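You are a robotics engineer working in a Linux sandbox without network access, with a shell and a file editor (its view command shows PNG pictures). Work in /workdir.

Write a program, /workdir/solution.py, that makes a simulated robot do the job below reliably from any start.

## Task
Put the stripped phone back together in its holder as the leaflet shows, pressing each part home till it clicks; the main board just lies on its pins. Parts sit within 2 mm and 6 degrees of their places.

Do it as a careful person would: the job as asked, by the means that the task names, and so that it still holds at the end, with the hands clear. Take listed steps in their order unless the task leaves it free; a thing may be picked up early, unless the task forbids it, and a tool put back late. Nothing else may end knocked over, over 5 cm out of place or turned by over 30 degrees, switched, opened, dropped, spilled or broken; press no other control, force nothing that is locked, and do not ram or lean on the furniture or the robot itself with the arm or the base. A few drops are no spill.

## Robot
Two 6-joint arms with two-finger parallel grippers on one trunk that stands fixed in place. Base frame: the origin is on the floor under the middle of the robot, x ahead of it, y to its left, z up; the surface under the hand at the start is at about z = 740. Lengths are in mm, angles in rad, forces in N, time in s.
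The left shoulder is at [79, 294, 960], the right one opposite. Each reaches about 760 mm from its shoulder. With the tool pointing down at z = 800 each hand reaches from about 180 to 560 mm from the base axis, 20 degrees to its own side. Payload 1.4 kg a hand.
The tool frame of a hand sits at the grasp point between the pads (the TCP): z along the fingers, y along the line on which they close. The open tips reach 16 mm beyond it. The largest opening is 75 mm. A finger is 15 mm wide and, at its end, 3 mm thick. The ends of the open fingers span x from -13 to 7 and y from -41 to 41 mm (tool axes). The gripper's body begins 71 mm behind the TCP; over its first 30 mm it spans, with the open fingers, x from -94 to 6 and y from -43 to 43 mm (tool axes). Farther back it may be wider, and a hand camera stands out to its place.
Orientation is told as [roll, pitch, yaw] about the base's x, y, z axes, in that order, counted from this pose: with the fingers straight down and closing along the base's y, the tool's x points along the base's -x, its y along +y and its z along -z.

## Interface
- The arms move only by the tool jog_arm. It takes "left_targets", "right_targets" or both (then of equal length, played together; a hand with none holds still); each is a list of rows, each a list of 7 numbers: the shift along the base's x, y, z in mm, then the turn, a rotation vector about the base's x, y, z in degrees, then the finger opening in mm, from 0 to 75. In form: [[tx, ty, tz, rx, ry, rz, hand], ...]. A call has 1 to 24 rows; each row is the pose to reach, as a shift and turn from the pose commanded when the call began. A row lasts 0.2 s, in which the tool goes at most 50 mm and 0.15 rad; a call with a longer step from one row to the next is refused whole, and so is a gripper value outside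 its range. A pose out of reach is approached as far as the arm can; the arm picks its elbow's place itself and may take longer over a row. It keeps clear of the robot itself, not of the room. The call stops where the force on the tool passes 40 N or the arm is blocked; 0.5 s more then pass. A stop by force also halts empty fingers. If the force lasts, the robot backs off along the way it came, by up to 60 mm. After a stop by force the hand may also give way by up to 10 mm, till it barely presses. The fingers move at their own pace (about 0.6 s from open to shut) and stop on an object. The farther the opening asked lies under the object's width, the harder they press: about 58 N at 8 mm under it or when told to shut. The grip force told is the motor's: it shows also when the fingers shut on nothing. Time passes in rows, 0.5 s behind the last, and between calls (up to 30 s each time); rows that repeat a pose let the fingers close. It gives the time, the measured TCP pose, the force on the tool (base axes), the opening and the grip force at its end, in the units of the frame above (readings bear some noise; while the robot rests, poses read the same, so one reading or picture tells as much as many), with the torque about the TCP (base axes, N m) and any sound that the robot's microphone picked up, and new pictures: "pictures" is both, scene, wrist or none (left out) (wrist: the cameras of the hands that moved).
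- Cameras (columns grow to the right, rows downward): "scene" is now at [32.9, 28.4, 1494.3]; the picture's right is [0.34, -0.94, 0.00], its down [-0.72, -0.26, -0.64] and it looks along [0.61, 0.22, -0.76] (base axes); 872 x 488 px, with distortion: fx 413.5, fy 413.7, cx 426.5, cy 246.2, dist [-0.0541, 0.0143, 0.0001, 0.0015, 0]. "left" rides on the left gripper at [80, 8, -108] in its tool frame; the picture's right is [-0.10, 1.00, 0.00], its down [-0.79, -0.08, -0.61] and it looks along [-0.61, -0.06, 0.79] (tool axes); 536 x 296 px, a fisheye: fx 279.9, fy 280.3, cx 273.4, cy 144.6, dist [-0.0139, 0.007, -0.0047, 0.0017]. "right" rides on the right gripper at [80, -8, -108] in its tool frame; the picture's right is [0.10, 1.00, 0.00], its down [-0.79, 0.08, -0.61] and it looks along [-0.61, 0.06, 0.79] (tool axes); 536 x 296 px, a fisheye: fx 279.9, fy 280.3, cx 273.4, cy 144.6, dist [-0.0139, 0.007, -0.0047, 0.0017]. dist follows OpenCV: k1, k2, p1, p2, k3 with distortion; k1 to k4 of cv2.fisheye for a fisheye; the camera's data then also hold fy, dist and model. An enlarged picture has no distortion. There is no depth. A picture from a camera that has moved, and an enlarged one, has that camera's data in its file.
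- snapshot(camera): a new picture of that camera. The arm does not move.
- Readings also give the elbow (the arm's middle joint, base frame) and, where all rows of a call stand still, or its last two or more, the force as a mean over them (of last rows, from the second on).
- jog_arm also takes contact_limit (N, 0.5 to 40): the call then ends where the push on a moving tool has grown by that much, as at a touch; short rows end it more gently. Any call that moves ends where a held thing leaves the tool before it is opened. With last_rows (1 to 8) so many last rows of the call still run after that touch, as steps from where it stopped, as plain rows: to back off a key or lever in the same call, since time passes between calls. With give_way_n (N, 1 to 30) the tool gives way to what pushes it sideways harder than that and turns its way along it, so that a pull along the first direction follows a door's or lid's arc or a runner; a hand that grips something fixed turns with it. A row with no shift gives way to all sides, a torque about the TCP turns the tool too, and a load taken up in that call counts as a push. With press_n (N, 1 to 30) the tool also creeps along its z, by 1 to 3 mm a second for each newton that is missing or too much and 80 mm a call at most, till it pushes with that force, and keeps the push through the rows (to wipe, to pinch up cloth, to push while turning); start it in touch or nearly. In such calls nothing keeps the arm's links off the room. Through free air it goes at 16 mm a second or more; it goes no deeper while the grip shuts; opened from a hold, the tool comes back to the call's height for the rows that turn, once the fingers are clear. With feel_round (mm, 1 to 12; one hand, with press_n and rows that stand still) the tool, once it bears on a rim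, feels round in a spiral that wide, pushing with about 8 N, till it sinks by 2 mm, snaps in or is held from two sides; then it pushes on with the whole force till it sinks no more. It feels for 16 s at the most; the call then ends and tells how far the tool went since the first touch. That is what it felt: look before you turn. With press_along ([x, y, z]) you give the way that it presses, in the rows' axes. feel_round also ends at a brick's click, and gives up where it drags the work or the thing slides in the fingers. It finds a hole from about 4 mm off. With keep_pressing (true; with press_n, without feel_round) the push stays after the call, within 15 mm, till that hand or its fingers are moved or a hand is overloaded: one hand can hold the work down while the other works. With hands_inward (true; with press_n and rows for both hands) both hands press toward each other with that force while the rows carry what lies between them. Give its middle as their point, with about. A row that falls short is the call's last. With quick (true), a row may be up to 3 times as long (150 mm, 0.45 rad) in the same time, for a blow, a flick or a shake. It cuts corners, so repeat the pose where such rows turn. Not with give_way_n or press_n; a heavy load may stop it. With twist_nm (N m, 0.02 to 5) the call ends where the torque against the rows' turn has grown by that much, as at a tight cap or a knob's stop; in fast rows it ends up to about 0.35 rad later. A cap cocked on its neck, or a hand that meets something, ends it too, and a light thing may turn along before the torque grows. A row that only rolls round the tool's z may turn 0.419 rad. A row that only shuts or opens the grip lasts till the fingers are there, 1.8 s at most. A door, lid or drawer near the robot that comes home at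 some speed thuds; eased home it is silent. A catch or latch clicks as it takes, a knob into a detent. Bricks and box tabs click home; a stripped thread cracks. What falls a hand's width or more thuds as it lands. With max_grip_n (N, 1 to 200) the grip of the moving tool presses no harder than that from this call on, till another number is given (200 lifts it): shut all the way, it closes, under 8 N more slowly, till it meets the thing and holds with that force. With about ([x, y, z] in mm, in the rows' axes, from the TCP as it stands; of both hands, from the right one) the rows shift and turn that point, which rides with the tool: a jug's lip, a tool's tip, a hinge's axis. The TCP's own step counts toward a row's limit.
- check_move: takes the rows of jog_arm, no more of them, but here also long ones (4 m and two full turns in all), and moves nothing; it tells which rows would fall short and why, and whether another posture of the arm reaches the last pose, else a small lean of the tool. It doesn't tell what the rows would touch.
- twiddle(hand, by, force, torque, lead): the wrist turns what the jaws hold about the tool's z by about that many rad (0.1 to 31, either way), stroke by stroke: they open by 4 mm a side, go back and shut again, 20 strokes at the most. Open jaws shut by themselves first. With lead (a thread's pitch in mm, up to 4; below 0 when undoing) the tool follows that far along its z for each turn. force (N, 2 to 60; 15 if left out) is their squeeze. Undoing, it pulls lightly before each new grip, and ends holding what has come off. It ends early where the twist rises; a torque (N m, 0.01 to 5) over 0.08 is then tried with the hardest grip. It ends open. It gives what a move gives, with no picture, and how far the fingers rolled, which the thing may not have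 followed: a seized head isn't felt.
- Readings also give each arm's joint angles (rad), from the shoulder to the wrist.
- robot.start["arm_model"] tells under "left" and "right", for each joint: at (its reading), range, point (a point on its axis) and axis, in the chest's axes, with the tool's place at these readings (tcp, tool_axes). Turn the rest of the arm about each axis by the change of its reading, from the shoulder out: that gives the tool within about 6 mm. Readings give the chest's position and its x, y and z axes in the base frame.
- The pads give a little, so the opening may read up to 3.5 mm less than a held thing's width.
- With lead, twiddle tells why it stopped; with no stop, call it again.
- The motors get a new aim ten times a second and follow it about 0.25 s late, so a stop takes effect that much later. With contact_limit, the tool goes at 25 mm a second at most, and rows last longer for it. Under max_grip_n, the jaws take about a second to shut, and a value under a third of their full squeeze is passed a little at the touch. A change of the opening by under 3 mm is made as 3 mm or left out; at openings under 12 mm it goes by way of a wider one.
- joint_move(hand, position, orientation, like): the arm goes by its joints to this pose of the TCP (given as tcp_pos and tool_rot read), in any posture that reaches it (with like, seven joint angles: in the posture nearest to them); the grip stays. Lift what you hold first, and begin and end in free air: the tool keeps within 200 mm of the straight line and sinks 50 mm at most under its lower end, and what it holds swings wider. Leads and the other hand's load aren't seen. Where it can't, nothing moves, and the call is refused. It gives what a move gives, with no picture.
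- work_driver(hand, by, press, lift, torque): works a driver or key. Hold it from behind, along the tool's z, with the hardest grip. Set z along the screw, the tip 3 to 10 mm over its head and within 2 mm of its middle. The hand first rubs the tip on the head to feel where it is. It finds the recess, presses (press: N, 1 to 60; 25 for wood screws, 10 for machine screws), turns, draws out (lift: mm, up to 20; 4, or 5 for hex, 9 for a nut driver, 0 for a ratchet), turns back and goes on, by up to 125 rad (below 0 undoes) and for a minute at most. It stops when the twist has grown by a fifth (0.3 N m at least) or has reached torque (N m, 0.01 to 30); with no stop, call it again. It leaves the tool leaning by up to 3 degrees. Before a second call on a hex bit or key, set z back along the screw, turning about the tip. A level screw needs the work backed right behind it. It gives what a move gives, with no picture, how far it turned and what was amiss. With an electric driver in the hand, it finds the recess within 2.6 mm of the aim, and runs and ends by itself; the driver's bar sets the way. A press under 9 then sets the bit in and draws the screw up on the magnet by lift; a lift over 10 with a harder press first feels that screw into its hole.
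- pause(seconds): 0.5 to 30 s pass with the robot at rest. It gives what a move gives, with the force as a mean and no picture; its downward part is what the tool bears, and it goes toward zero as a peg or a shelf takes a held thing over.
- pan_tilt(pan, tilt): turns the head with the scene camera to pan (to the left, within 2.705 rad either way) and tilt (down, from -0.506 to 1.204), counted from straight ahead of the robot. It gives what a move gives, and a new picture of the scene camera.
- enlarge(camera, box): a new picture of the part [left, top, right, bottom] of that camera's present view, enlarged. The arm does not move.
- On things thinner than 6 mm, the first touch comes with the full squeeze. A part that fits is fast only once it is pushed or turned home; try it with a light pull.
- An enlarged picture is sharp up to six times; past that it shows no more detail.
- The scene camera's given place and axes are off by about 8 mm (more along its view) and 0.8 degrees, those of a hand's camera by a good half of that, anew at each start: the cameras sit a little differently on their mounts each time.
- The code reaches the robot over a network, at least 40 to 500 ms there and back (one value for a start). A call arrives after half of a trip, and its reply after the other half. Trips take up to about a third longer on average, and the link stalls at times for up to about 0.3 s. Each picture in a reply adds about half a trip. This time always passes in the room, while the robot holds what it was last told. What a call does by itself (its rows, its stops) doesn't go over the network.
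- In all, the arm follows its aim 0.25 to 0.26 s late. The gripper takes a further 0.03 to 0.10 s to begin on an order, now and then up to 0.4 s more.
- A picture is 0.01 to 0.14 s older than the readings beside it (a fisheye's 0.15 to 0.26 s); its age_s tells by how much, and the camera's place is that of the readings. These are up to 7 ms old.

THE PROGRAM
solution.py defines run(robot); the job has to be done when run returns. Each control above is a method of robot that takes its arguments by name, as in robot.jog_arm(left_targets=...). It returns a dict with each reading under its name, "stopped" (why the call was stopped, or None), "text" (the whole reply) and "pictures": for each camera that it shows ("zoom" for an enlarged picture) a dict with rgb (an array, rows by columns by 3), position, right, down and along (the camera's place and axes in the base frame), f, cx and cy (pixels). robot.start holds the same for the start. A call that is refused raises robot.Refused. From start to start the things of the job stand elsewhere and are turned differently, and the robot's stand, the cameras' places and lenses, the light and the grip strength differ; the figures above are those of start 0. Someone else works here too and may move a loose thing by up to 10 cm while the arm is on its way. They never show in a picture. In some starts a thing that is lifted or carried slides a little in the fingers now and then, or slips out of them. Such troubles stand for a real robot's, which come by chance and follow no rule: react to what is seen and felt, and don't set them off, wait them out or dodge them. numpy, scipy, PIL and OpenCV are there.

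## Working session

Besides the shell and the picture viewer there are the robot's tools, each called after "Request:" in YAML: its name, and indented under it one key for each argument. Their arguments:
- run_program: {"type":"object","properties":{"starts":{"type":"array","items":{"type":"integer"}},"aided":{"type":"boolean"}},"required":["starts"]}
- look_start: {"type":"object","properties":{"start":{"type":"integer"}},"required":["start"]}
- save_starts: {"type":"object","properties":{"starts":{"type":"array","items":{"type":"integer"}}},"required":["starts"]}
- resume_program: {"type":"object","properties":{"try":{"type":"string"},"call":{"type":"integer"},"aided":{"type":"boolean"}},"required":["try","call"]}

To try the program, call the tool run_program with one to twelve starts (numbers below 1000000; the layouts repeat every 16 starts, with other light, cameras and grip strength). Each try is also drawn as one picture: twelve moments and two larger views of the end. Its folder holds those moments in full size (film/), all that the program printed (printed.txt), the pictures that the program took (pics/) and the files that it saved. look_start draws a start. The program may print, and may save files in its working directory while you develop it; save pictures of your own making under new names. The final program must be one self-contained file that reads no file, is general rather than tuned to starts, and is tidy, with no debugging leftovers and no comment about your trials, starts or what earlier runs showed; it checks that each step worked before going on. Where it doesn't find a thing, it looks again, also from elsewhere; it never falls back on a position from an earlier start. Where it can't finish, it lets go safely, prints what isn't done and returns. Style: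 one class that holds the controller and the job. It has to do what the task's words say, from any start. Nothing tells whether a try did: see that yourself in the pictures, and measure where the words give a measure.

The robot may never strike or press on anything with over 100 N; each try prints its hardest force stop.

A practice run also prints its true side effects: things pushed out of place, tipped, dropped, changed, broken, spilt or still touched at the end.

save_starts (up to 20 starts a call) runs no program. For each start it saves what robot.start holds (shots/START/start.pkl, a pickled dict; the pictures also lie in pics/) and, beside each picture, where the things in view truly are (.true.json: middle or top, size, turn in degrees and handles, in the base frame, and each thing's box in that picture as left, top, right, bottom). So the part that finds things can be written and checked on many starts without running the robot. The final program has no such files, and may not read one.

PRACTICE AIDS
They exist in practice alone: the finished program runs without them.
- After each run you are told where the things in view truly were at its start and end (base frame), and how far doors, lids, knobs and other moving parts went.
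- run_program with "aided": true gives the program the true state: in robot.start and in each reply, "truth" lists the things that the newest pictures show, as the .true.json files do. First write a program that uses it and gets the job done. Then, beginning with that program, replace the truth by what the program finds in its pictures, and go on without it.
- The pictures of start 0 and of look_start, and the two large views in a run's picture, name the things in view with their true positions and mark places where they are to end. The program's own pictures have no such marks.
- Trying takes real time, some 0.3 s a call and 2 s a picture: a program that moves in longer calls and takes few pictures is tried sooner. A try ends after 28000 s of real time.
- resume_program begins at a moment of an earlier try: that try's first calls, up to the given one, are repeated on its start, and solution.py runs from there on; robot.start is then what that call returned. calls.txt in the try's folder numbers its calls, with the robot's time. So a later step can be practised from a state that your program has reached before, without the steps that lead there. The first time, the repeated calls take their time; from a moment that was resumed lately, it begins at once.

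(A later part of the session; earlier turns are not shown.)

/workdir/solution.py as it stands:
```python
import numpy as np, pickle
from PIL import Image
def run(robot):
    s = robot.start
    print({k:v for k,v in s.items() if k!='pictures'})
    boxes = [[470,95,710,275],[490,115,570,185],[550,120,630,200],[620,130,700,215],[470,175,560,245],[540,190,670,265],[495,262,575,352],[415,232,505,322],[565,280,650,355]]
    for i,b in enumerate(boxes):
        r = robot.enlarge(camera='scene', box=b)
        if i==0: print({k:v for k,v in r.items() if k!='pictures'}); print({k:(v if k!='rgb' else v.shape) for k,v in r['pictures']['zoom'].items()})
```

View /workdir/pics/m0.png

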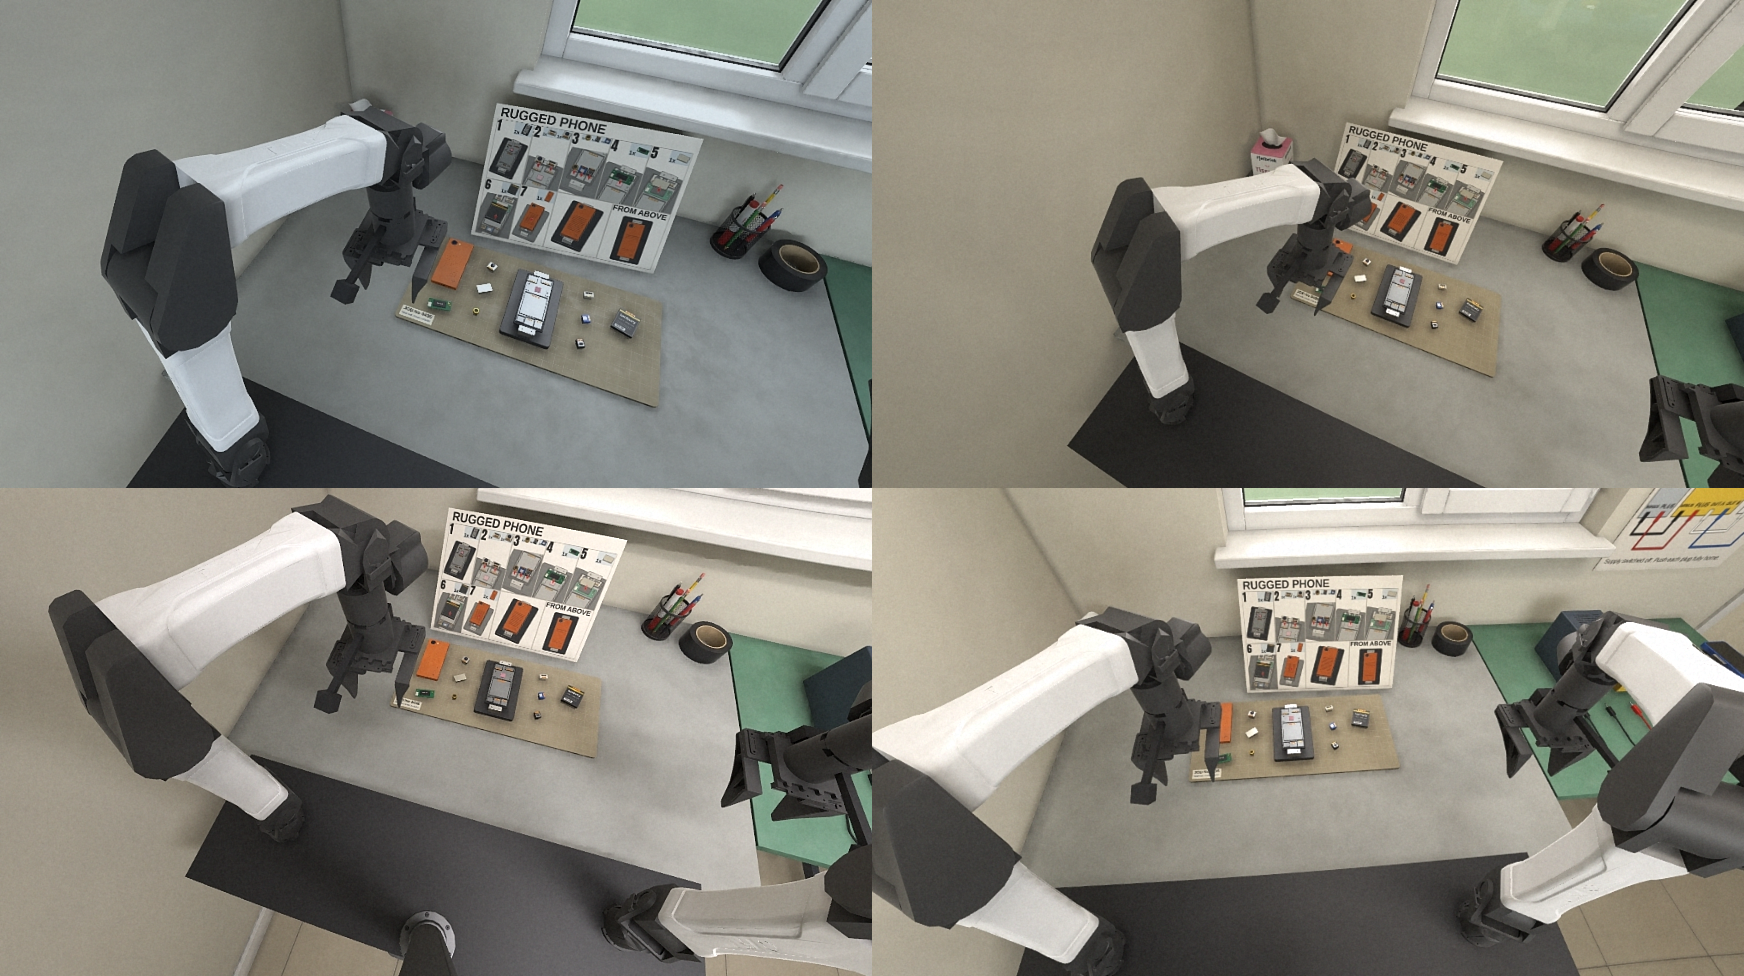

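View /workdir/pics/m1.png

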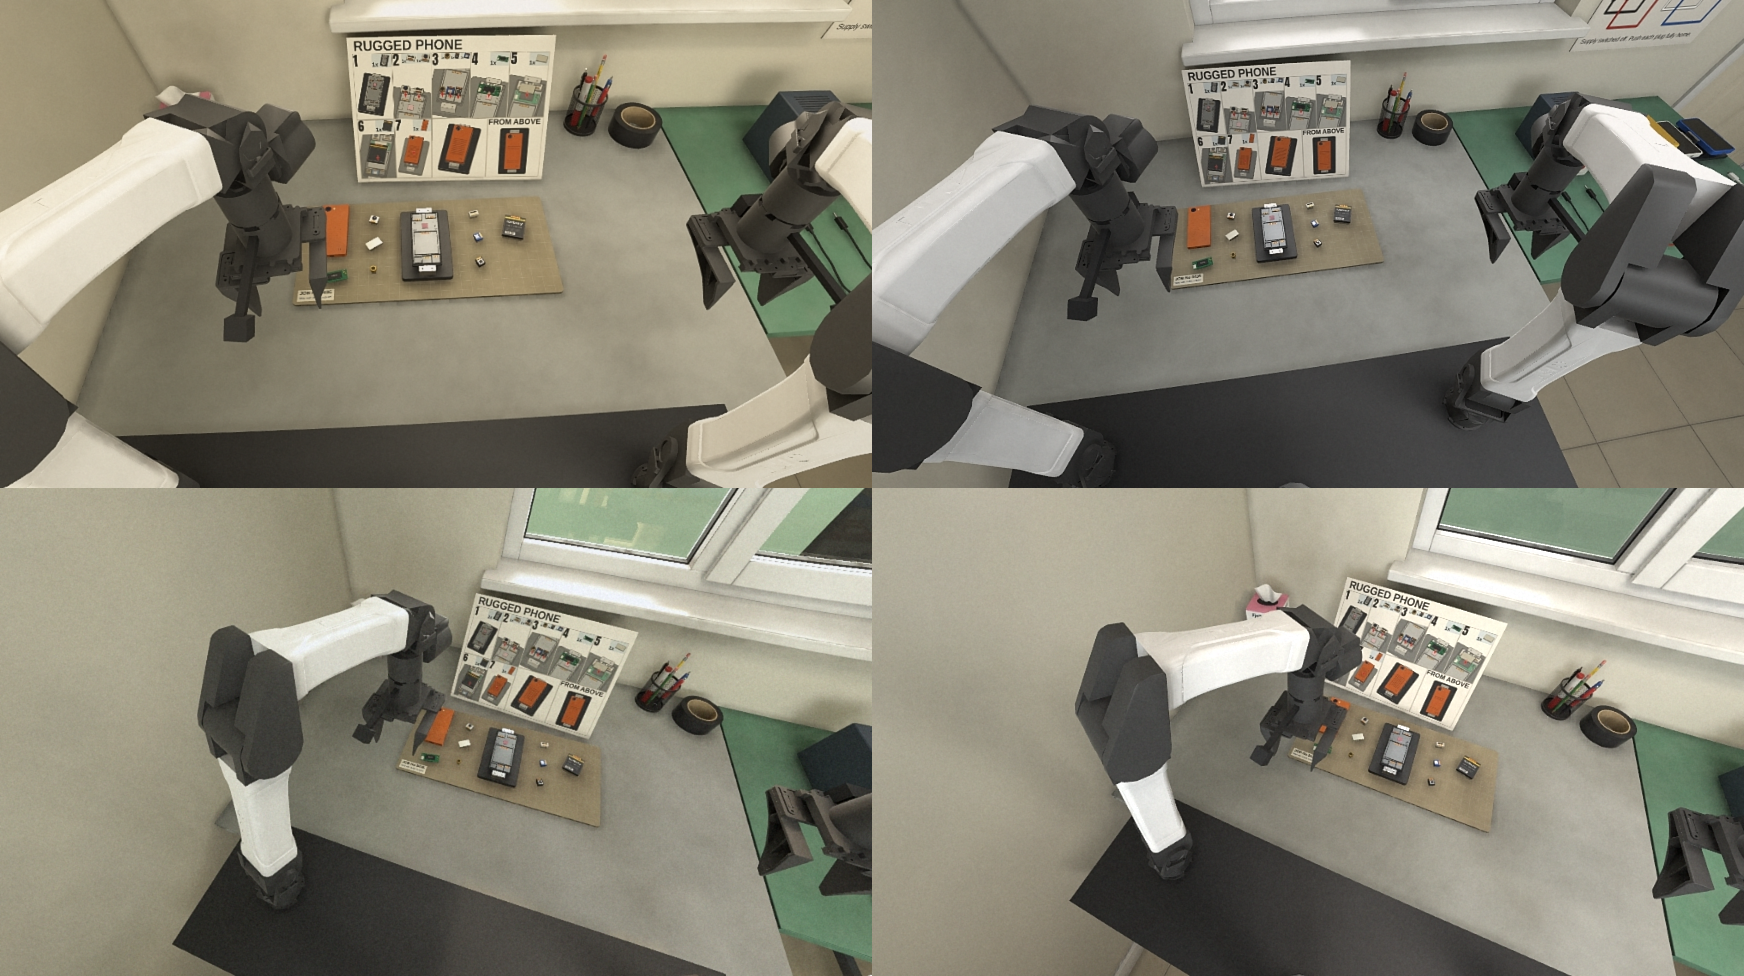

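View /workdir/pics/m2.png

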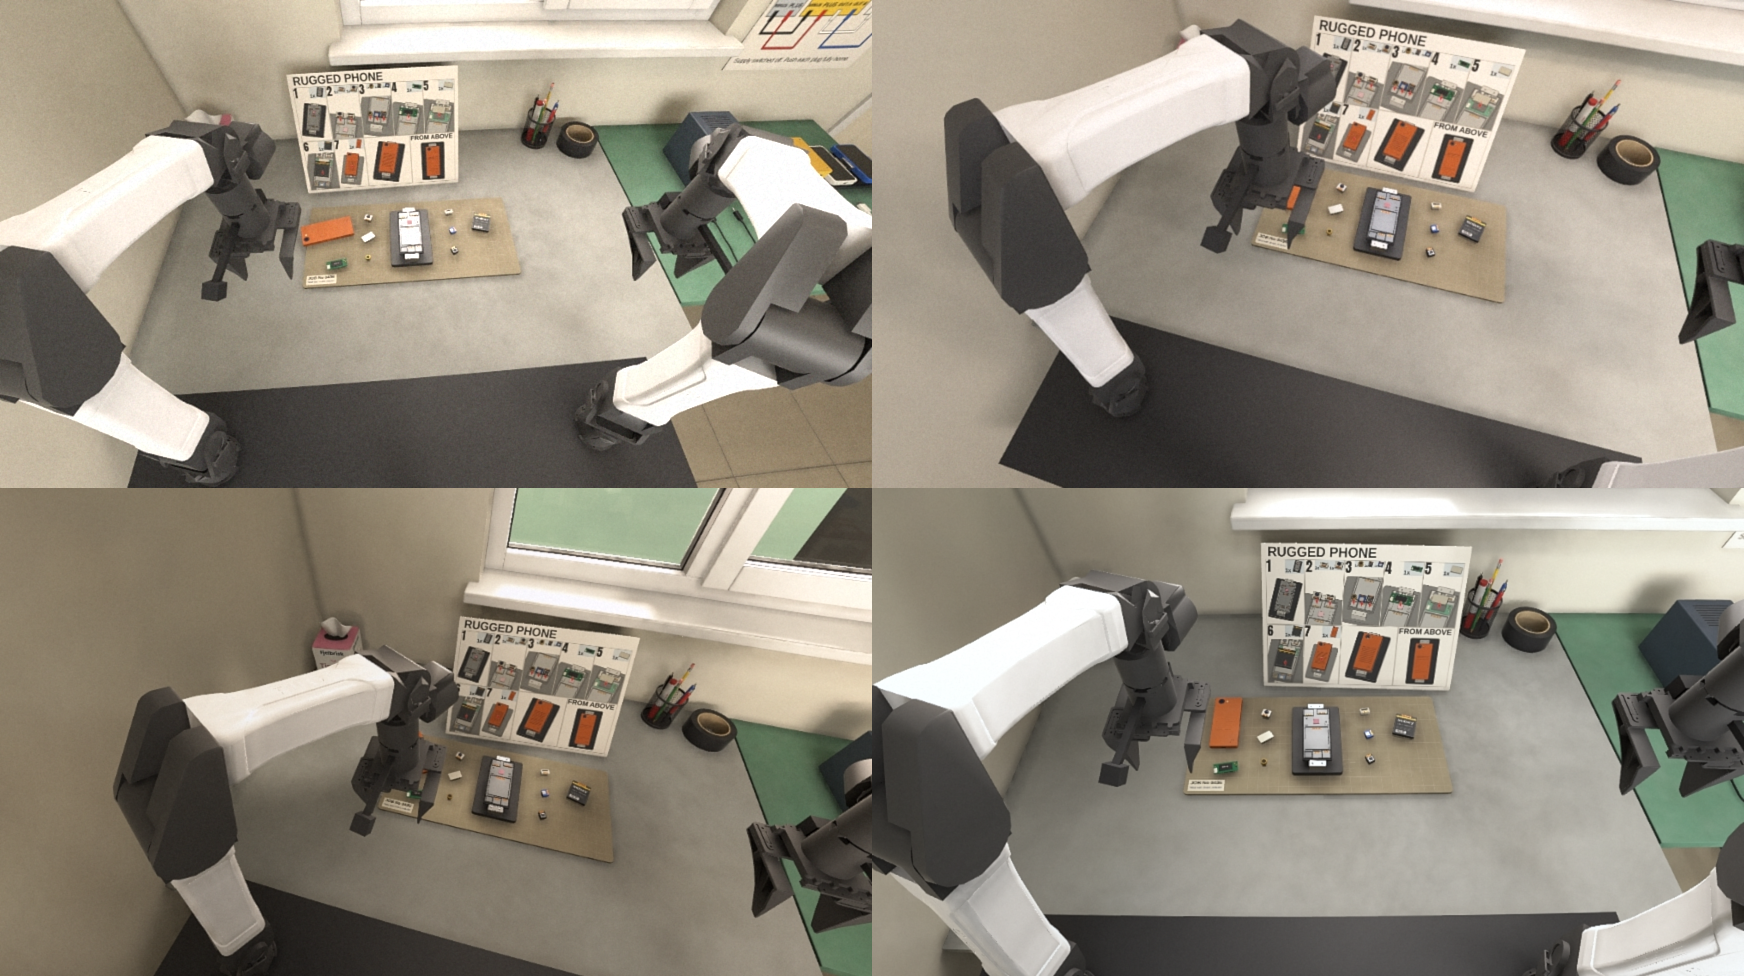

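View /workdir/pics/m3.png

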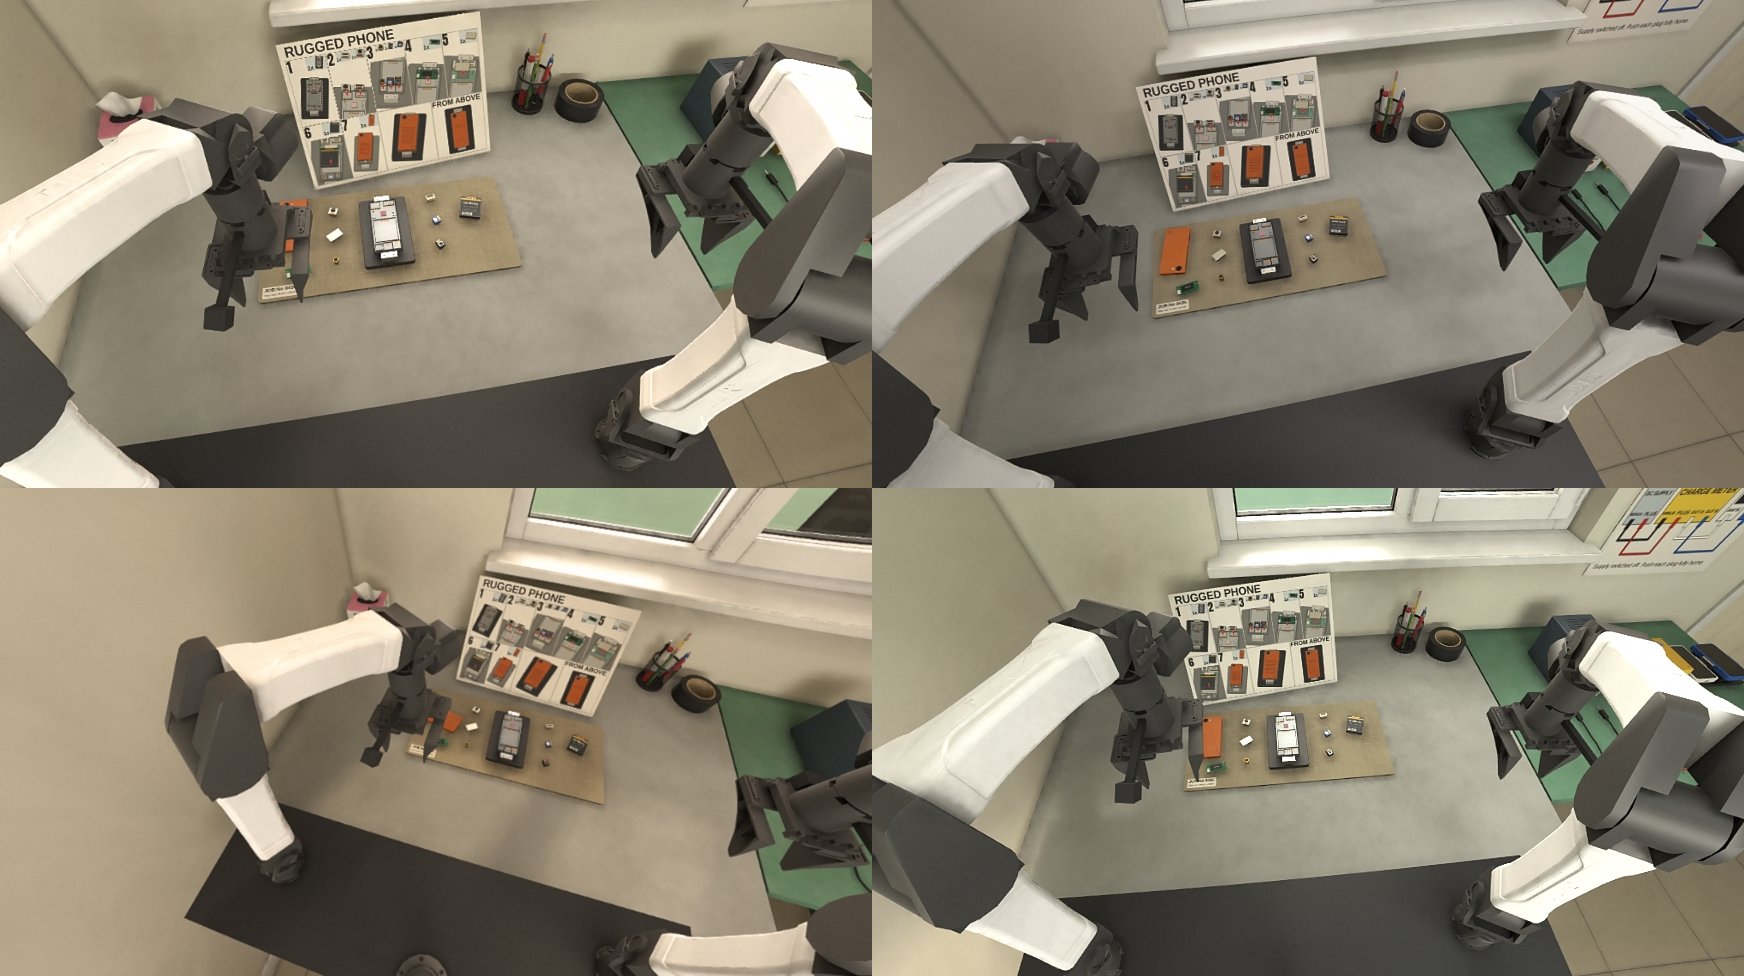

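```bash
cd /workdir; cat > kin.py <<'EOF'
import pickle, numpy as np
from scipy.spatial.transform import Rotation as Ro
from scipy.optimize import least_squares
R0=np.diag([-1.,1,-1])
def rv(v): return Ro.from_rotvec(v).as_matrix()
class Arm:
    def __init__(s,m):
        k=[0,1,3,4,5,6]
        s.at=np.array(m['at'])[k]; s.rng=np.array(m['range'])[k]; s.pt=np.array(m['point'])[k]+[0,0,960]; s.ax=np.array(m['axis'])[k]
        s.tcp=np.array(m['tcp'])+[0,0,960]; s.R=np.array(m['tool_axes']).T
    def fk(s,q,J=False):
        R=np.eye(3);t=np.zeros(3);A=[];P=[]
        for i in range(6):
            A.append(R@s.ax[i]);P.append(R@s.pt[i]+t)
            Ri=rv(s.ax[i]*(q[i]-s.at[i])); t=t+R@(s.pt[i]-Ri@s.pt[i]); R=R@Ri
        p=R@s.tcp+t
        if J: return p,R@s.R,np.array([np.r_[np.cross(a,p-b),a] for a,b in zip(A,P)]).T,P
        return p,R@s.R
    def ik(s,p,R,q0=None):
        q=s.at.copy() if q0 is None else q0.copy()
        for it in range(100):
            pp,RR,J,_=s.fk(q,True)
            e=np.r_[p-pp,Ro.from_matrix(R@RR.T).as_rotvec()*200]; J[3:]*=200
            if np.linalg.norm(e)<0.05: break
            d=np.linalg.solve(J.T@J+30*np.eye(6),J.T@e); d*=min(1,0.3/np.abs(d).max())
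            q=np.clip(q+d,s.rng[:,0],s.rng[:,1])
        return q,np.linalg.norm(e)
def tool(yaw,lean):
    return rv([0,0,np.radians(yaw)])@rv([0,-np.radians(lean),0])@R0
if __name__=='__main__':
    d=pickle.load(open('shots/0/start.pkl','rb'))
    A={h:Arm(d['arm_model'][h]) for h in ['left','right']}
    np.set_printoptions(precision=2,suppress=True,linewidth=200)
    for name,p in [('campocket',(578,-12,780)),('ear',(580,-38,780)),('mid',(530,-25,780)),('low',(480,-25,780)),('campocket14',(578,-62,780)),('mid14',(530,-75,780))]:
        for h in A:
            for yaw in [0,90,-90,180]:
                ok=[]
                for lean in range(-60,61,5):
                    R=tool(yaw,lean); q,e=A[h].ik(np.array(p)-12*R[:,2],R)
                    if e<0.5: ok.append((lean,q))
                if ok: print(name,h,yaw,[o[0] for o in ok],min(ok,key=lambda o:abs(o[0]))[1])
EOF
python3 kin.py
```

```text
campocket left 0 [30, 35, 40, 45, 50, 55, 60] [0.59 1.35 0.45 0.9  1.85 0.52]
campocket left 90 [-60, -55, -50, -45, -40, -35, -30] [0.34 1.52 0.24 1.19 1.08 1.96]
campocket left -90 [50, 55, 60] [ 0.37  1.33  0.59  0.81  0.78 -1.02]
campocket right 0 [30, 35, 40, 45, 50, 55, 60] [0.55 1.2  0.75 0.74 1.84 0.49]
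campocket right 90 [45, 50, 55, 60] [ 0.36  1.33  0.54  0.93  0.85 -1.09]
campocket right -90 [-60, -55, -50, -45, -40, -35, -30, -25] [0.32 1.5  0.24 1.25 1.16 1.92]
ear left 0 [35, 40, 45, 50, 55, 60] [0.64 1.35 0.48 0.81 1.92 0.55]
ear left 90 [-50, -45, -40] [0.35 1.46 0.46 0.94 0.92 2.02]
ear left -90 [55, 60] [ 0.4   1.35  0.59  0.69  0.71 -0.94]
ear right 0 [25, 30, 35, 40, 45, 50, 55, 60] [0.5  1.25 0.61 0.89 1.77 0.46]
ear right 90 [40, 45, 50, 55, 60] [ 0.34  1.37  0.43  1.08  0.92 -1.14]
ear right -90 [-60, -55, -50, -45, -40, -35, -30, -25] [0.28 1.38 0.49 1.15 1.15 1.87]
mid left 0 [25, 30, 35, 40, 45, 50, 55, 60] [0.64 1.2  0.72 0.87 1.83 0.6 ]
mid left 90 [-50, -45, -40, -35, -30, -25, -20, -15] [0.47 1.22 0.74 1.06 1.34 2.05]
mid left -90 [30, 35, 40, 45, 50, 55, 60] [ 0.53  1.26  0.6   1.    1.12 -0.98]
mid right 0 [15, 20, 25, 30, 35, 40, 45, 50, 55, 60] [0.53 1.27 0.54 1.1  1.7  0.52]
mid right 90 [20, 25, 30, 35, 40, 45, 50, 55, 60] [ 0.5   1.25  0.6   1.12  1.27 -1.05]
mid right -90 [-60, -55, -50, -45, -40, -35, -30, -25, -20, -15, -10, -5, 0] [0.46 1.26 0.58 1.3  1.57 2.03]
low left 0 [10, 15, 20, 25, 30, 35, 40, 45, 50, 55, 60] [0.64 1.42 0.24 1.34 1.68 0.64]
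low left -90 [10, 15, 20, 25, 30, 35, 40, 45, 50, 55, 60] [ 0.68  1.42  0.24  1.37  1.44 -0.89]
low right 0 [5, 10, 15, 20, 25, 30, 35, 40, 45, 50, 55, 60] [0.55 1.23 0.64 1.2  1.62 0.55]
low right 90 [0, 5, 10, 15, 20, 25, 30, 35, 40, 45, 50, 55, 60] [ 0.65  1.31  0.48  1.35  1.57 -0.92]
low right -90 [-60, -55, -50, -45, -40, -35, -30, -25, -20, -15, -10, -5] [0.47 0.94 1.23 0.93 1.49 2.05]
campocket14 left 0 [40, 45, 50, 55, 60] [0.69 1.32 0.56 0.68 1.99 0.57]
campocket14 left -90 [55, 60] [ 0.44  1.43  0.44  0.73  0.73 -0.89]
campocket14 right 0 [20, 25, 30, 35, 40, 45, 50, 55, 60] [0.45 1.34 0.41 1.07 1.72 0.42]
campocket14 right 90 [35, 40, 45, 50, 55, 60] [ 0.32  1.35  0.44  1.14  1.   -1.19]
campocket14 right -90 [-60, -55, -50, -45, -40, -35, -30, -25, -20, -15] [0.28 1.46 0.24 1.36 1.32 1.86]
mid14 left 0 [35, 40, 45, 50, 55, 60] [0.75 1.21 0.73 0.72 1.97 0.65]
mid14 left -90 [40, 45, 50, 55, 60] [ 0.56  1.28  0.62  0.82  0.99 -0.89]
mid14 right 0 [10, 15, 20, 25, 30, 35, 40, 45, 50, 55, 60] [0.44 1.23 0.63 1.12 1.64 0.43]
mid14 right 90 [5, 10, 15, 20, 25, 30, 35, 40, 45, 50, 55, 60] [ 0.49  1.42  0.24  1.44  1.49 -1.08]
mid14 right -90 [-60, -55, -50, -45, -40, -35, -30, -25, -20, -15, -10, -5, 0, 5, 10] [0.37 1.1  0.89 1.14 1.57 1.94]
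```

Request:
look_start:
  start: 14

```text
time: 0.0
left_tcp_pos: [301.9, 136.7, 968.5]
left_tool_rot: [-0.014, 0.003, -0.016]
left_contact_force: [-0.1, 0.1, -0.1]
left_torque: [-0.02, 0.0, -0.05]
left_opening: 74.9
left_gripper_force: 0.1
left_joint angles: [0.513, 0.216, 0.0, 1.63, 1.292, 1.557, 0.497]
left_elbow: [127.0, 262.0, 1217.8]
right_tcp_pos: [261.7, -457.8, 1002.2]
right_tool_rot: [-0.007, 0.014, -0.014]
right_contact_force: [0.1, -0.2, 0.9]
right_torque: [-0.01, 0.02, -0.01]
right_opening: 74.9
right_gripper_force: 0.0
right_joint angles: [-0.565, 0.086, 0.0, 1.651, 1.412, 1.583, -0.552]
right_elbow: [95.9, -322.8, 1222.9]
chest position: [-0.0, -0.2, 960.0]
chest axes: [[1.0, 0.0004, 0.0], [-0.0004, 1.0, 0.0], [0.0, 0.0, 1.0]]
head pan, tilt: [0.278, 0.998]
pictures: runs/003_start14/pics/000_scene.png, runs/003_start14/pics/000_right.png, runs/003_start14/pics/000_left.png
```

```bash
cd /workdir; cat > devlib.py <<'EOF'
import numpy as np, pickle
from scipy.spatial.transform import Rotation as Ro
np.set_printoptions(precision=2,suppress=True,linewidth=200)
R0=np.diag([-1.,1,-1])
def rv(v): return Ro.from_rotvec(v).as_matrix()
def tool(yaw,lean): return rv([0,0,np.radians(yaw)])@rv([0,-np.radians(lean),0])@R0
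def rpy(R): return Ro.from_matrix(R@R0.T).as_euler('xyz')
class Dev:
    def __init__(s,robot):
        s.r=robot; s.last=robot.start; s.op={h:robot.start[h+'_opening'] for h in ('left','right')}; s.log=[]
    def pose(s,h):
        return np.array(s.last[h+'_tcp_pos']),Ro.from_euler('xyz',s.last[h+'_tool_rot']).as_matrix()@R0
    def show(s,h,tag=''):
        L=s.last
        print(tag,'t',L['time'],h,L[h+'_tcp_pos'],L[h+'_tool_rot'],'F',L[h+'_contact_force'],'op',L[h+'_opening'],L[h+'_gripper_force'],'q',L[h+'_joint angles'],L['stopped'])
    def jog(s,h,rows,**kw):
        s.last=s.r.jog_arm(**{h+'_targets':[list(map(float,r)) for r in rows]},**kw); s.op[h]=rows[-1][6]
        return s.last
    def go(s,h,p,R=None,op=None,step=30,hold=1,**kw):
        p0,R1=s.pose(h); d=np.array(p)-p0; w=np.zeros(3) if R is None else Ro.from_matrix(R@R1.T).as_rotvec()
        n=int(max(1,np.ceil(np.linalg.norm(d)/step),np.ceil(np.linalg.norm(w)/0.13)))
        op=s.op[h] if op is None else op
        rows=[np.r_[d*k/n,np.degrees(w)*k/n,op] for k in range(1,n+1)]
        return s.jog(h,rows+[rows[-1]]*hold,**kw)
    def zoom(s,cam,box,tag=''):
        r=s.r.enlarge(camera=cam,box=[int(round(b)) for b in box]); z=r['pictures']['zoom']
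        s.log.append(dict(tag=tag,cam=cam,box=box,pic=z,truth=r.get('truth'),state={k:v for k,v in s.last.items() if k not in('pictures','truth','arm_model')}))
        return z
    def snap(s,cam,tag=''):
        r=s.r.snapshot(camera=cam); z=r['pictures'][cam]
        s.log.append(dict(tag=tag,cam=cam,box=None,pic=z,truth=r.get('truth'),state={k:v for k,v in s.last.items() if k not in('pictures','truth','arm_model')}))
        return z
    def save(s): pickle.dump(s.log,open('log.pkl','wb'))
EOF
cat > e1.py <<'EOF'
def run(robot):
    D=Dev(robot); h='right'
    D.go('left',[300,330,960]); D.show('left')
    R=tool(-90,-28)
    D.last=robot.joint_move(hand=h,position=[480,-100,880],orientation=list(rpy(R))); D.show(h); print(D.last['text'])
    for i in range(3):
        D.go(h,[530,-25,830],R); D.show(h)
    D.snap(h); D.zoom(h,[130,60,410,215]); D.snap('scene')
    D.last=robot.pan_tilt(pan=-0.05,tilt=0.97); 
    D.zoom('scene',[380,150,560,290])
    for ax in range(3):
        for sg in (1,-1,1):
            for k in range(6):
                v=np.zeros(7); v[ax]=sg*1.0; v[6]=75
                D.jog(h,[v]); D.show(h,f'ax{ax} {sg}')
    D.jog(h,[[0,0,0,0,0,0,15]]*2); D.show(h); D.snap(h); D.zoom(h,[210,90,330,157])
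    D.zoom('scene',[380,150,560,290])
    D.save()
EOF
cat devlib.py e1.py > solution.py
```

```text
(no output)
```

Request:
run_program:
  starts: [0]
  aided: true

```text
start 0: the program ran to its end; ended at 54 s after 68 calls; force stops 0; side effects: none; picture: runs/004_start0/film.png
truly, at the start (base frame, mm): main board middle [464.0, 155.0, 756.0], turned -80.0 degrees; processor shield middle [535.0, 80.0, 756.0], turned -58.0 degrees; camera unit middle [595.0, 80.0, 758.0], turned -108.0 degrees; earpiece unit middle [600.0, -130.0, 757.0], turned -78.0 degrees; charging port unit middle [540.0, -133.0, 757.0], turned -160.0 degrees; loudspeaker unit middle [480.0, -130.0, 757.0], turned -65.0 degrees; vibration motor middle [475.0, 80.0, 757.0], turned -90.0 degrees; slim battery middle [560.0, -210.0, 757.0], turned -106.0 degrees; back cover middle [578.0, 165.0, 751.0], turned -90.0 degrees; clamped phone frame middle [530.0, -25.0, 765.0], turned -90.0 degrees; beige job board middle [530.0, -25.0, 748.0], turned -90.0 degrees
truly, at the end (base frame, mm): main board middle [464.0, 155.0, 756.0], turned -80.0 degrees; processor shield middle [535.0, 80.0, 756.0], turned -58.0 degrees; camera unit middle [595.0, 80.0, 758.0], turned -108.0 degrees; earpiece unit middle [600.0, -130.0, 757.0], turned -78.0 degrees; charging port unit middle [540.0, -133.0, 757.0], turned -160.0 degrees; loudspeaker unit middle [480.0, -130.0, 757.0], turned -65.0 degrees; vibration motor middle [475.0, 80.0, 757.0], turned -90.0 degrees; slim battery middle [560.0, -210.0, 757.0], turned -106.0 degrees; back cover middle [578.0, 165.0, 751.0], turned -90.0 degrees; clamped phone frame middle [530.0, -25.0, 765.0], turned -90.0 degrees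; beige job board middle [530.0, -25.0, 748.0], turned -90.0 degrees; rugged phone leaflet middle [797.0, -45.0, 873.0], turned -84.0 degrees
] [0.002, 0.494, -1.555] F [-10.0, -4.0, 0.3] op 75.0 0.0 q [0.335, 1.042, 0.0, 1.019, 0.911, 1.105, 1.932] None
ax2 1 t 40.8 right [534.6, -16.2, 832.4] [0.0, 0.492, -1.557] F [-9.6, -2.8, 0.1] op 75.0 0.2 q [0.335, 1.042, 0.0, 1.019, 0.913, 1.105, 1.932] None
ax2 1 t 41.6 right [535.1, -16.0, 833.7] [0.0, 0.492, -1.557] F [-8.9, -3.5, 0.4] op 75.0 0.2 q [0.337, 1.042, 0.0, 1.014, 0.918, 1.105, 1.932] None
ax2 1 t 42.4 right [535.0, -16.0, 833.8] [0.0, 0.492, -1.557] F [-6.6, -2.4, 0.2] op 75.0 0.1 q [0.337, 1.042, 0.0, 1.014, 0.918, 1.105, 1.932] None
ax2 -1 t 43.2 right [535.0, -15.9, 833.8] [0.0, 0.492, -1.557] F [-6.8, -3.3, 0.6] op 75.0 0.0 q [0.337, 1.042, 0.0, 1.014, 0.918, 1.105, 1.932] None
ax2 -1 t 44.0 right [535.0, -15.8, 833.7] [0.0, 0.492, -1.557] F [-6.4, -3.0, 1.0] op 75.0 0.0 q [0.337, 1.042, 0.0, 1.014, 0.918, 1.105, 1.932] None
ax2 -1 t 44.8 right [534.9, -15.7, 833.7] [0.0, 0.492, -1.557] F [-6.1, -2.6, 0.6] op 75.0 0.1 q [0.337, 1.042, 0.0, 1.014, 0.918, 1.105, 1.932] None
ax2 -1 t 45.5 right [534.9, -15.6, 833.6] [0.0, 0.492, -1.555] F [-5.2, -3.1, 0.4] op 75.0 0.1 q [0.337, 1.042, 0.0, 1.012, 0.918, 1.105, 1.932] None
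ax2 -1 t 46.3 right [534.9, -15.6, 833.5] [0.0, 0.492, -1.555] F [-5.9, -2.8, 0.0] op 75.0 0.1 q [0.337, 1.042, 0.0, 1.012, 0.918, 1.105, 1.932] None
ax2 -1 t 47.1 right [534.9, -15.5, 833.4] [0.0, 0.492, -1.555] F [-4.5, -2.0, 1.5] op 75.0 0.1 q [0.337, 1.042, 0.0, 1.012, 0.918, 1.105, 1.932] None
ax2 1 t 47.9 right [534.7, -15.4, 833.4] [0.0, 0.492, -1.555] F [-5.0, -1.4, 1.7] op 75.0 0.0 q [0.337, 1.042, 0.0, 1.012, 0.918, 1.105, 1.932] None
ax2 1 t 48.7 right [534.7, -15.4, 833.4] [0.0, 0.492, -1.555] F [-5.6, -2.0, 1.8] op 75.0 0.1 q [0.337, 1.042, 0.0, 1.012, 0.918, 1.105, 1.932] None
ax2 1 t 49.5 right [534.7, -15.3, 833.4] [0.0, 0.492, -1.555] F [-9.6, -2.6, 0.1] op 75.0 0.0 q [0.337, 1.044, 0.0, 1.012, 0.918, 1.105, 1.932] None
ax2 1 t 50.3 right [534.7, -15.2, 833.4] [0.0, 0.492, -1.555] F [-9.1, -3.6, -0.2] op 75.0 0.0 q [0.337, 1.044, 0.0, 1.012, 0.918, 1.105, 1.932] None
ax2 1 t 51.1 right [534.8, -15.2, 833.6] [0.0, 0.494, -1.555] F [-4.3, -1.5, -0.6] op 75.0 0.1 q [0.337, 1.044, 0.0, 1.012, 0.918, 1.105, 1.932] None
ax2 1 t 51.9 right [534.5, -15.3, 833.5] [-0.001, 0.492, -1.555] F [-8.9, -2.3, -0.4] op 75.0 0.1 q [0.337, 1.044, 0.0, 1.011, 0.92, 1.105, 1.932] None
 t 53.3 right [535.7, -14.8, 836.3] [0.0, 0.494, -1.555] F [-4.9, -2.0, 0.6] op 15.3 0.1 q [0.337, 1.044, 0.0, 1.0, 0.93, 1.105, 1.932] None
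```

```bash
cd /workdir; cut -c1-200 runs/004_start0/printed.txt | head -58; ls runs/004_start0 runs/004_start0/pics
```

```text
 t 1.8 left [300.6, 329.4, 959.2] [-0.009, 0.022, 0.007] F [5.5, -0.2, 2.3] op 75.0 0.1 q [-0.106, 0.079, 0.0, 1.831, 1.257, 1.566, -0.099] None
 t 3.4 right [467.4, -103.1, 878.6] [0.012, 0.456, -1.494] F [-6.6, -0.6, -0.4] op 75.0 0.1 q [0.201, 0.653, 0.0, 1.511, 0.904, 1.121, 1.714] None
time: 3.4
left_tcp_pos: [300.6, 329.7, 959.2]
left_tool_rot: [-0.009, 0.021, 0.003]
left_contact_force: [6.6, 0.7, 1.3]
left_torque: [0.05, 0.04, 0.04]
left_opening: 75.0
left_gripper_force: 0.0
left_joint angles: [-0.106, 0.077, 0.0, 1.831, 1.255, 1.566, -0.105]
left_elbow: [100.0, 303.9, 1223.1]
right_tcp_pos: [467.4, -103.1, 878.6]
right_tool_rot: [0.012, 0.456, -1.494]
right_contact_force: [-6.6, -0.6, -0.4]
right_torque: [-0.08, 0.07, 0.04]
right_opening: 75.0
right_gripper_force: 0.1
right_joint angles: [0.201, 0.653, 0.0, 1.511, 0.904, 1.121, 1.714]
right_elbow: [236.9, -264.0, 1170.2]
chest position: [0.0, 0.0, 960.0]
chest axes: [[1.0, 0.0001, 0.0], [-0.0001, 1.0, 0.0], [0.0, 0.0, 1.0]]
head pan, tilt: [0.344, 0.871]
 t 5.0 right [538.5, -29.0, 834.8] [-0.007, 0.503, -1.642] F [-7.9, -2.6, 0.4] op 75.0 0.1 q [0.312, 0.983, 0.0, 1.127, 0.836, 1.105, 2.0] None
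 t 6.0 right [537.5, -24.2, 833.5] [0.01, 0.501, -1.59] F [-9.0, -3.0, 1.1] op 75.0 0.0 q [0.321, 1.004, 0.0, 1.091, 0.853, 1.105, 1.96] None
 t 7.0 right [531.3, -22.1, 832.4] [0.004, 0.494, -1.566] F [-8.4, -3.2, -0.1] op 75.0 0.1 q [0.328, 1.004, 0.0, 1.091, 0.873, 1.107, 1.936] None
ax0 1 t 9.7 right [531.0, -21.9, 832.0] [0.002, 0.494, -1.566] F [-10.1, -3.4, 1.0] op 75.0 0.1 q [0.328, 1.007, 0.0, 1.089, 0.876, 1.107, 1.936] None
ax0 1 t 10.5 right [531.5, -21.9, 831.5] [0.002, 0.494, -1.566] F [-9.2, -3.0, 0.3] op 75.0 0.0 q [0.328, 1.011, 0.0, 1.082, 0.878, 1.107, 1.936] None
ax0 1 t 11.3 right [532.0, -21.6, 831.9] [0.002, 0.494, -1.566] F [-10.3, -2.9, 0.9] op 75.0 0.0 q [0.328, 1.012, 0.0, 1.077, 0.881, 1.107, 1.936] None
ax0 1 t 12.1 right [533.9, -20.8, 831.8] [0.003, 0.494, -1.564] F [-11.2, -3.7, 1.6] op 75.0 0.0 q [0.328, 1.021, 0.0, 1.061, 0.887, 1.107, 1.934] None
ax0 1 t 12.9 right [534.2, -20.7, 831.8] [0.003, 0.494, -1.564] F [-11.1, -3.1, 0.3] op 75.0 0.0 q [0.328, 1.023, 0.0, 1.056, 0.89, 1.107, 1.934] None
ax0 1 t 13.7 right [535.5, -20.4, 831.7] [0.003, 0.494, -1.562] F [-9.8, -2.3, 0.8] op 75.0 0.1 q [0.328, 1.03, 0.0, 1.044, 0.897, 1.107, 1.932] None
ax0 -1 t 14.5 right [535.2, -20.4, 831.6] [0.002, 0.492, -1.564] F [-7.2, -2.0, 0.4] op 75.0 0.0 q [0.328, 1.03, 0.0, 1.044, 0.899, 1.105, 1.932] None
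ax0 -1 t 15.3 right [535.1, -20.4, 831.7] [0.002, 0.492, -1.564] F [-1.8, -0.7, 1.0] op 75.0 0.0 q [0.328, 1.03, 0.0, 1.044, 0.899, 1.105, 1.932] None
ax0 -1 t 16.1 right [535.0, -20.2, 831.7] [0.002, 0.492, -1.562] F [0.1, 0.0, 1.0] op 75.0 0.0 q [0.328, 1.03, 0.0, 1.044, 0.899, 1.105, 1.932] None
ax0 -1 t 17.0 right [534.0, -20.5, 831.1] [-0.002, 0.492, -1.564] F [2.8, 0.3, 1.0] op 75.0 0.1 q [0.33, 1.03, 0.0, 1.047, 0.897, 1.105, 1.932] None
ax0 -1 t 17.8 right [532.6, -20.8, 829.2] [-0.007, 0.49, -1.567] F [3.2, 0.2, 0.5] op 75.0 0.1 q [0.33, 1.03, 0.0, 1.054, 0.897, 1.105, 1.932] None
ax0 -1 t 18.6 right [530.4, -21.7, 827.2] [-0.016, 0.488, -1.571] F [4.9, 0.8, 0.2] op 75.0 0.0 q [0.33, 1.03, 0.0, 1.061, 0.897, 1.105, 1.932] None
ax0 1 t 19.3 right [530.4, -21.7, 827.1] [-0.015, 0.487, -1.571] F [1.5, 0.0, 0.8] op 75.0 0.0 q [0.33, 1.03, 0.0, 1.061, 0.897, 1.105, 1.932] None
ax0 1 t 20.1 right [530.3, -21.7, 827.0] [-0.015, 0.487, -1.571] F [-1.8, -1.0, 0.0] op 75.0 0.0 q [0.33, 1.03, 0.0, 1.061, 0.897, 1.105, 1.932] None
ax0 1 t 20.9 right [530.3, -21.5, 826.9] [-0.017, 0.487, -1.571] F [-5.5, -2.2, 0.2] op 75.0 0.0 q [0.33, 1.03, 0.0, 1.061, 0.897, 1.105, 1.932] None
ax0 1 t 21.7 right [530.4, -21.6, 826.9] [-0.015, 0.487, -1.571] F [-8.4, -3.1, -0.1] op 75.0 0.1 q [0.33, 1.03, 0.0, 1.061, 0.899, 1.105, 1.932] None
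ax0 1 t 22.5 right [530.8, -21.4, 827.3] [-0.016, 0.488, -1.569] F [-8.8, -2.4, 0.5] op 75.0 0.1 q [0.33, 1.031, 0.0, 1.059, 0.899, 1.105, 1.932] None
ax0 1 t 23.3 right [534.1, -19.8, 831.1] [0.0, 0.492, -1.564] F [-8.3, -3.6, 0.8] op 75.0 0.2 q [0.33, 1.031, 0.0, 1.045, 0.899, 1.105, 1.932] None
ax1 1 t 24.1 right [534.1, -19.8, 831.1] [0.0, 0.492, -1.562] F [-9.2, -3.0, 1.1] op 75.0 0.1 q [0.33, 1.031, 0.0, 1.044, 0.899, 1.105, 1.932] None
ax1 1 t 24.9 right [534.1, -19.5, 831.1] [0.0, 0.492, -1.562] F [-9.3, -2.2, 0.6] op 75.0 0.0 q [0.33, 1.031, 0.0, 1.044, 0.899, 1.105, 1.932] None
ax1 1 t 25.7 right [536.2, -18.9, 832.3] [0.005, 0.494, -1.559] F [-9.7, -3.1, 1.1] op 75.0 0.0 q [0.33, 1.035, 0.0, 1.033, 0.901, 1.105, 1.932] None
ax1 1 t 26.5 right [536.1, -18.6, 832.2] [0.005, 0.494, -1.559] F [-11.0, -3.8, 0.7] op 75.0 0.0 q [0.332, 1.037, 0.0, 1.031, 0.901, 1.105, 1.932] None
ax1 1 t 27.3 right [536.4, -18.3, 832.4] [0.005, 0.494, -1.559] F [-10.6, -3.9, 0.8] op 75.0 0.1 q [0.332, 1.037, 0.0, 1.03, 0.902, 1.105, 1.932] None
ax1 1 t 28.1 right [535.9, -16.6, 832.6] [0.007, 0.496, -1.555] F [-11.0, -4.1, 1.0] op 75.0 0.1 q [0.335, 1.04, 0.0, 1.025, 0.904, 1.105, 1.934] None
ax1 -1 t 28.9 right [535.8, -16.5, 832.6] [0.007, 0.496, -1.555] F [-8.6, -2.9, 0.3] op 75.0 0.0 q [0.335, 1.04, 0.0, 1.025, 0.904, 1.105, 1.932] None
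ax1 -1 t 29.7 right [535.9, -16.5, 832.6] [0.007, 0.496, -1.555] F [-8.0, -2.3, 1.1] op 75.0 0.1 q [0.335, 1.04, 0.0, 1.023, 0.904, 1.105, 1.932] None
ax1 -1 t 30.5 right [535.9, -16.6, 832.6] [0.007, 0.496, -1.555] F [-7.3, -2.0, 0.2] op 75.0 0.0 q [0.335, 1.04, 0.0, 1.023, 0.904, 1.105, 1.932] None
ax1 -1 t 31.2 right [536.1, -16.9, 832.6] [0.007, 0.496, -1.555] F [-5.2, -2.9, 1.1] op 75.0 0.0 q [0.333, 1.04, 0.0, 1.023, 0.904, 1.105, 1.932] None
ax1 -1 t 32.0 right [536.5, -17.4, 832.5] [0.007, 0.496, -1.555] F [-5.1, -0.6, 1.0] op 75.0 0.2 q [0.333, 1.04, 0.0, 1.023, 0.904, 1.105, 1.932] None
ax1 -1 t 32.8 right [537.0, -18.2, 832.3] [0.007, 0.494, -1.557] F [-4.5, -1.8, 1.7] op 75.0 0.0 q [0.332, 1.04, 0.0, 1.023, 0.904, 1.105, 1.932] None
ax1 1 t 33.6 right [536.6, -17.6, 832.6] [0.007, 0.494, -1.555] F [-3.0, -0.3, 0.8] op 75.0 0.1 q [0.332, 1.04, 0.0, 1.023, 0.904, 1.105, 1.932] None
ax1 1 t 34.4 right [536.3, -17.2, 832.5] [0.007, 0.496, -1.555] F [-2.5, -0.5, -0.1] op 75.0 0.1 q [0.333, 1.04, 0.0, 1.023, 0.904, 1.105, 1.932] None
ax1 1 t 35.2 right [536.1, -16.7, 832.2] [0.007, 0.494, -1.555] F [-6.7, -2.1, 0.4] op 75.0 0.0 q [0.335, 1.04, 0.0, 1.023, 0.904, 1.105, 1.932] None
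runs/004_start0:
calls.txt
film
film.png
log.pkl
pics
printed.txt
solution.py

runs/004_start0/pics:
000_left.json
000_left.png
000_right.json
000_right.png
000_scene.json
000_scene.png
007_right.json
007_right.png
008_zoom.json
008_zoom.png
009_scene.json
009_scene.png
010_scene.json
010_scene.png
011_zoom.json
011_zoom.png
075_right.json
075_right.png
076_zoom.json
076_zoom.png
077_zoom.json
077_zoom.png
```

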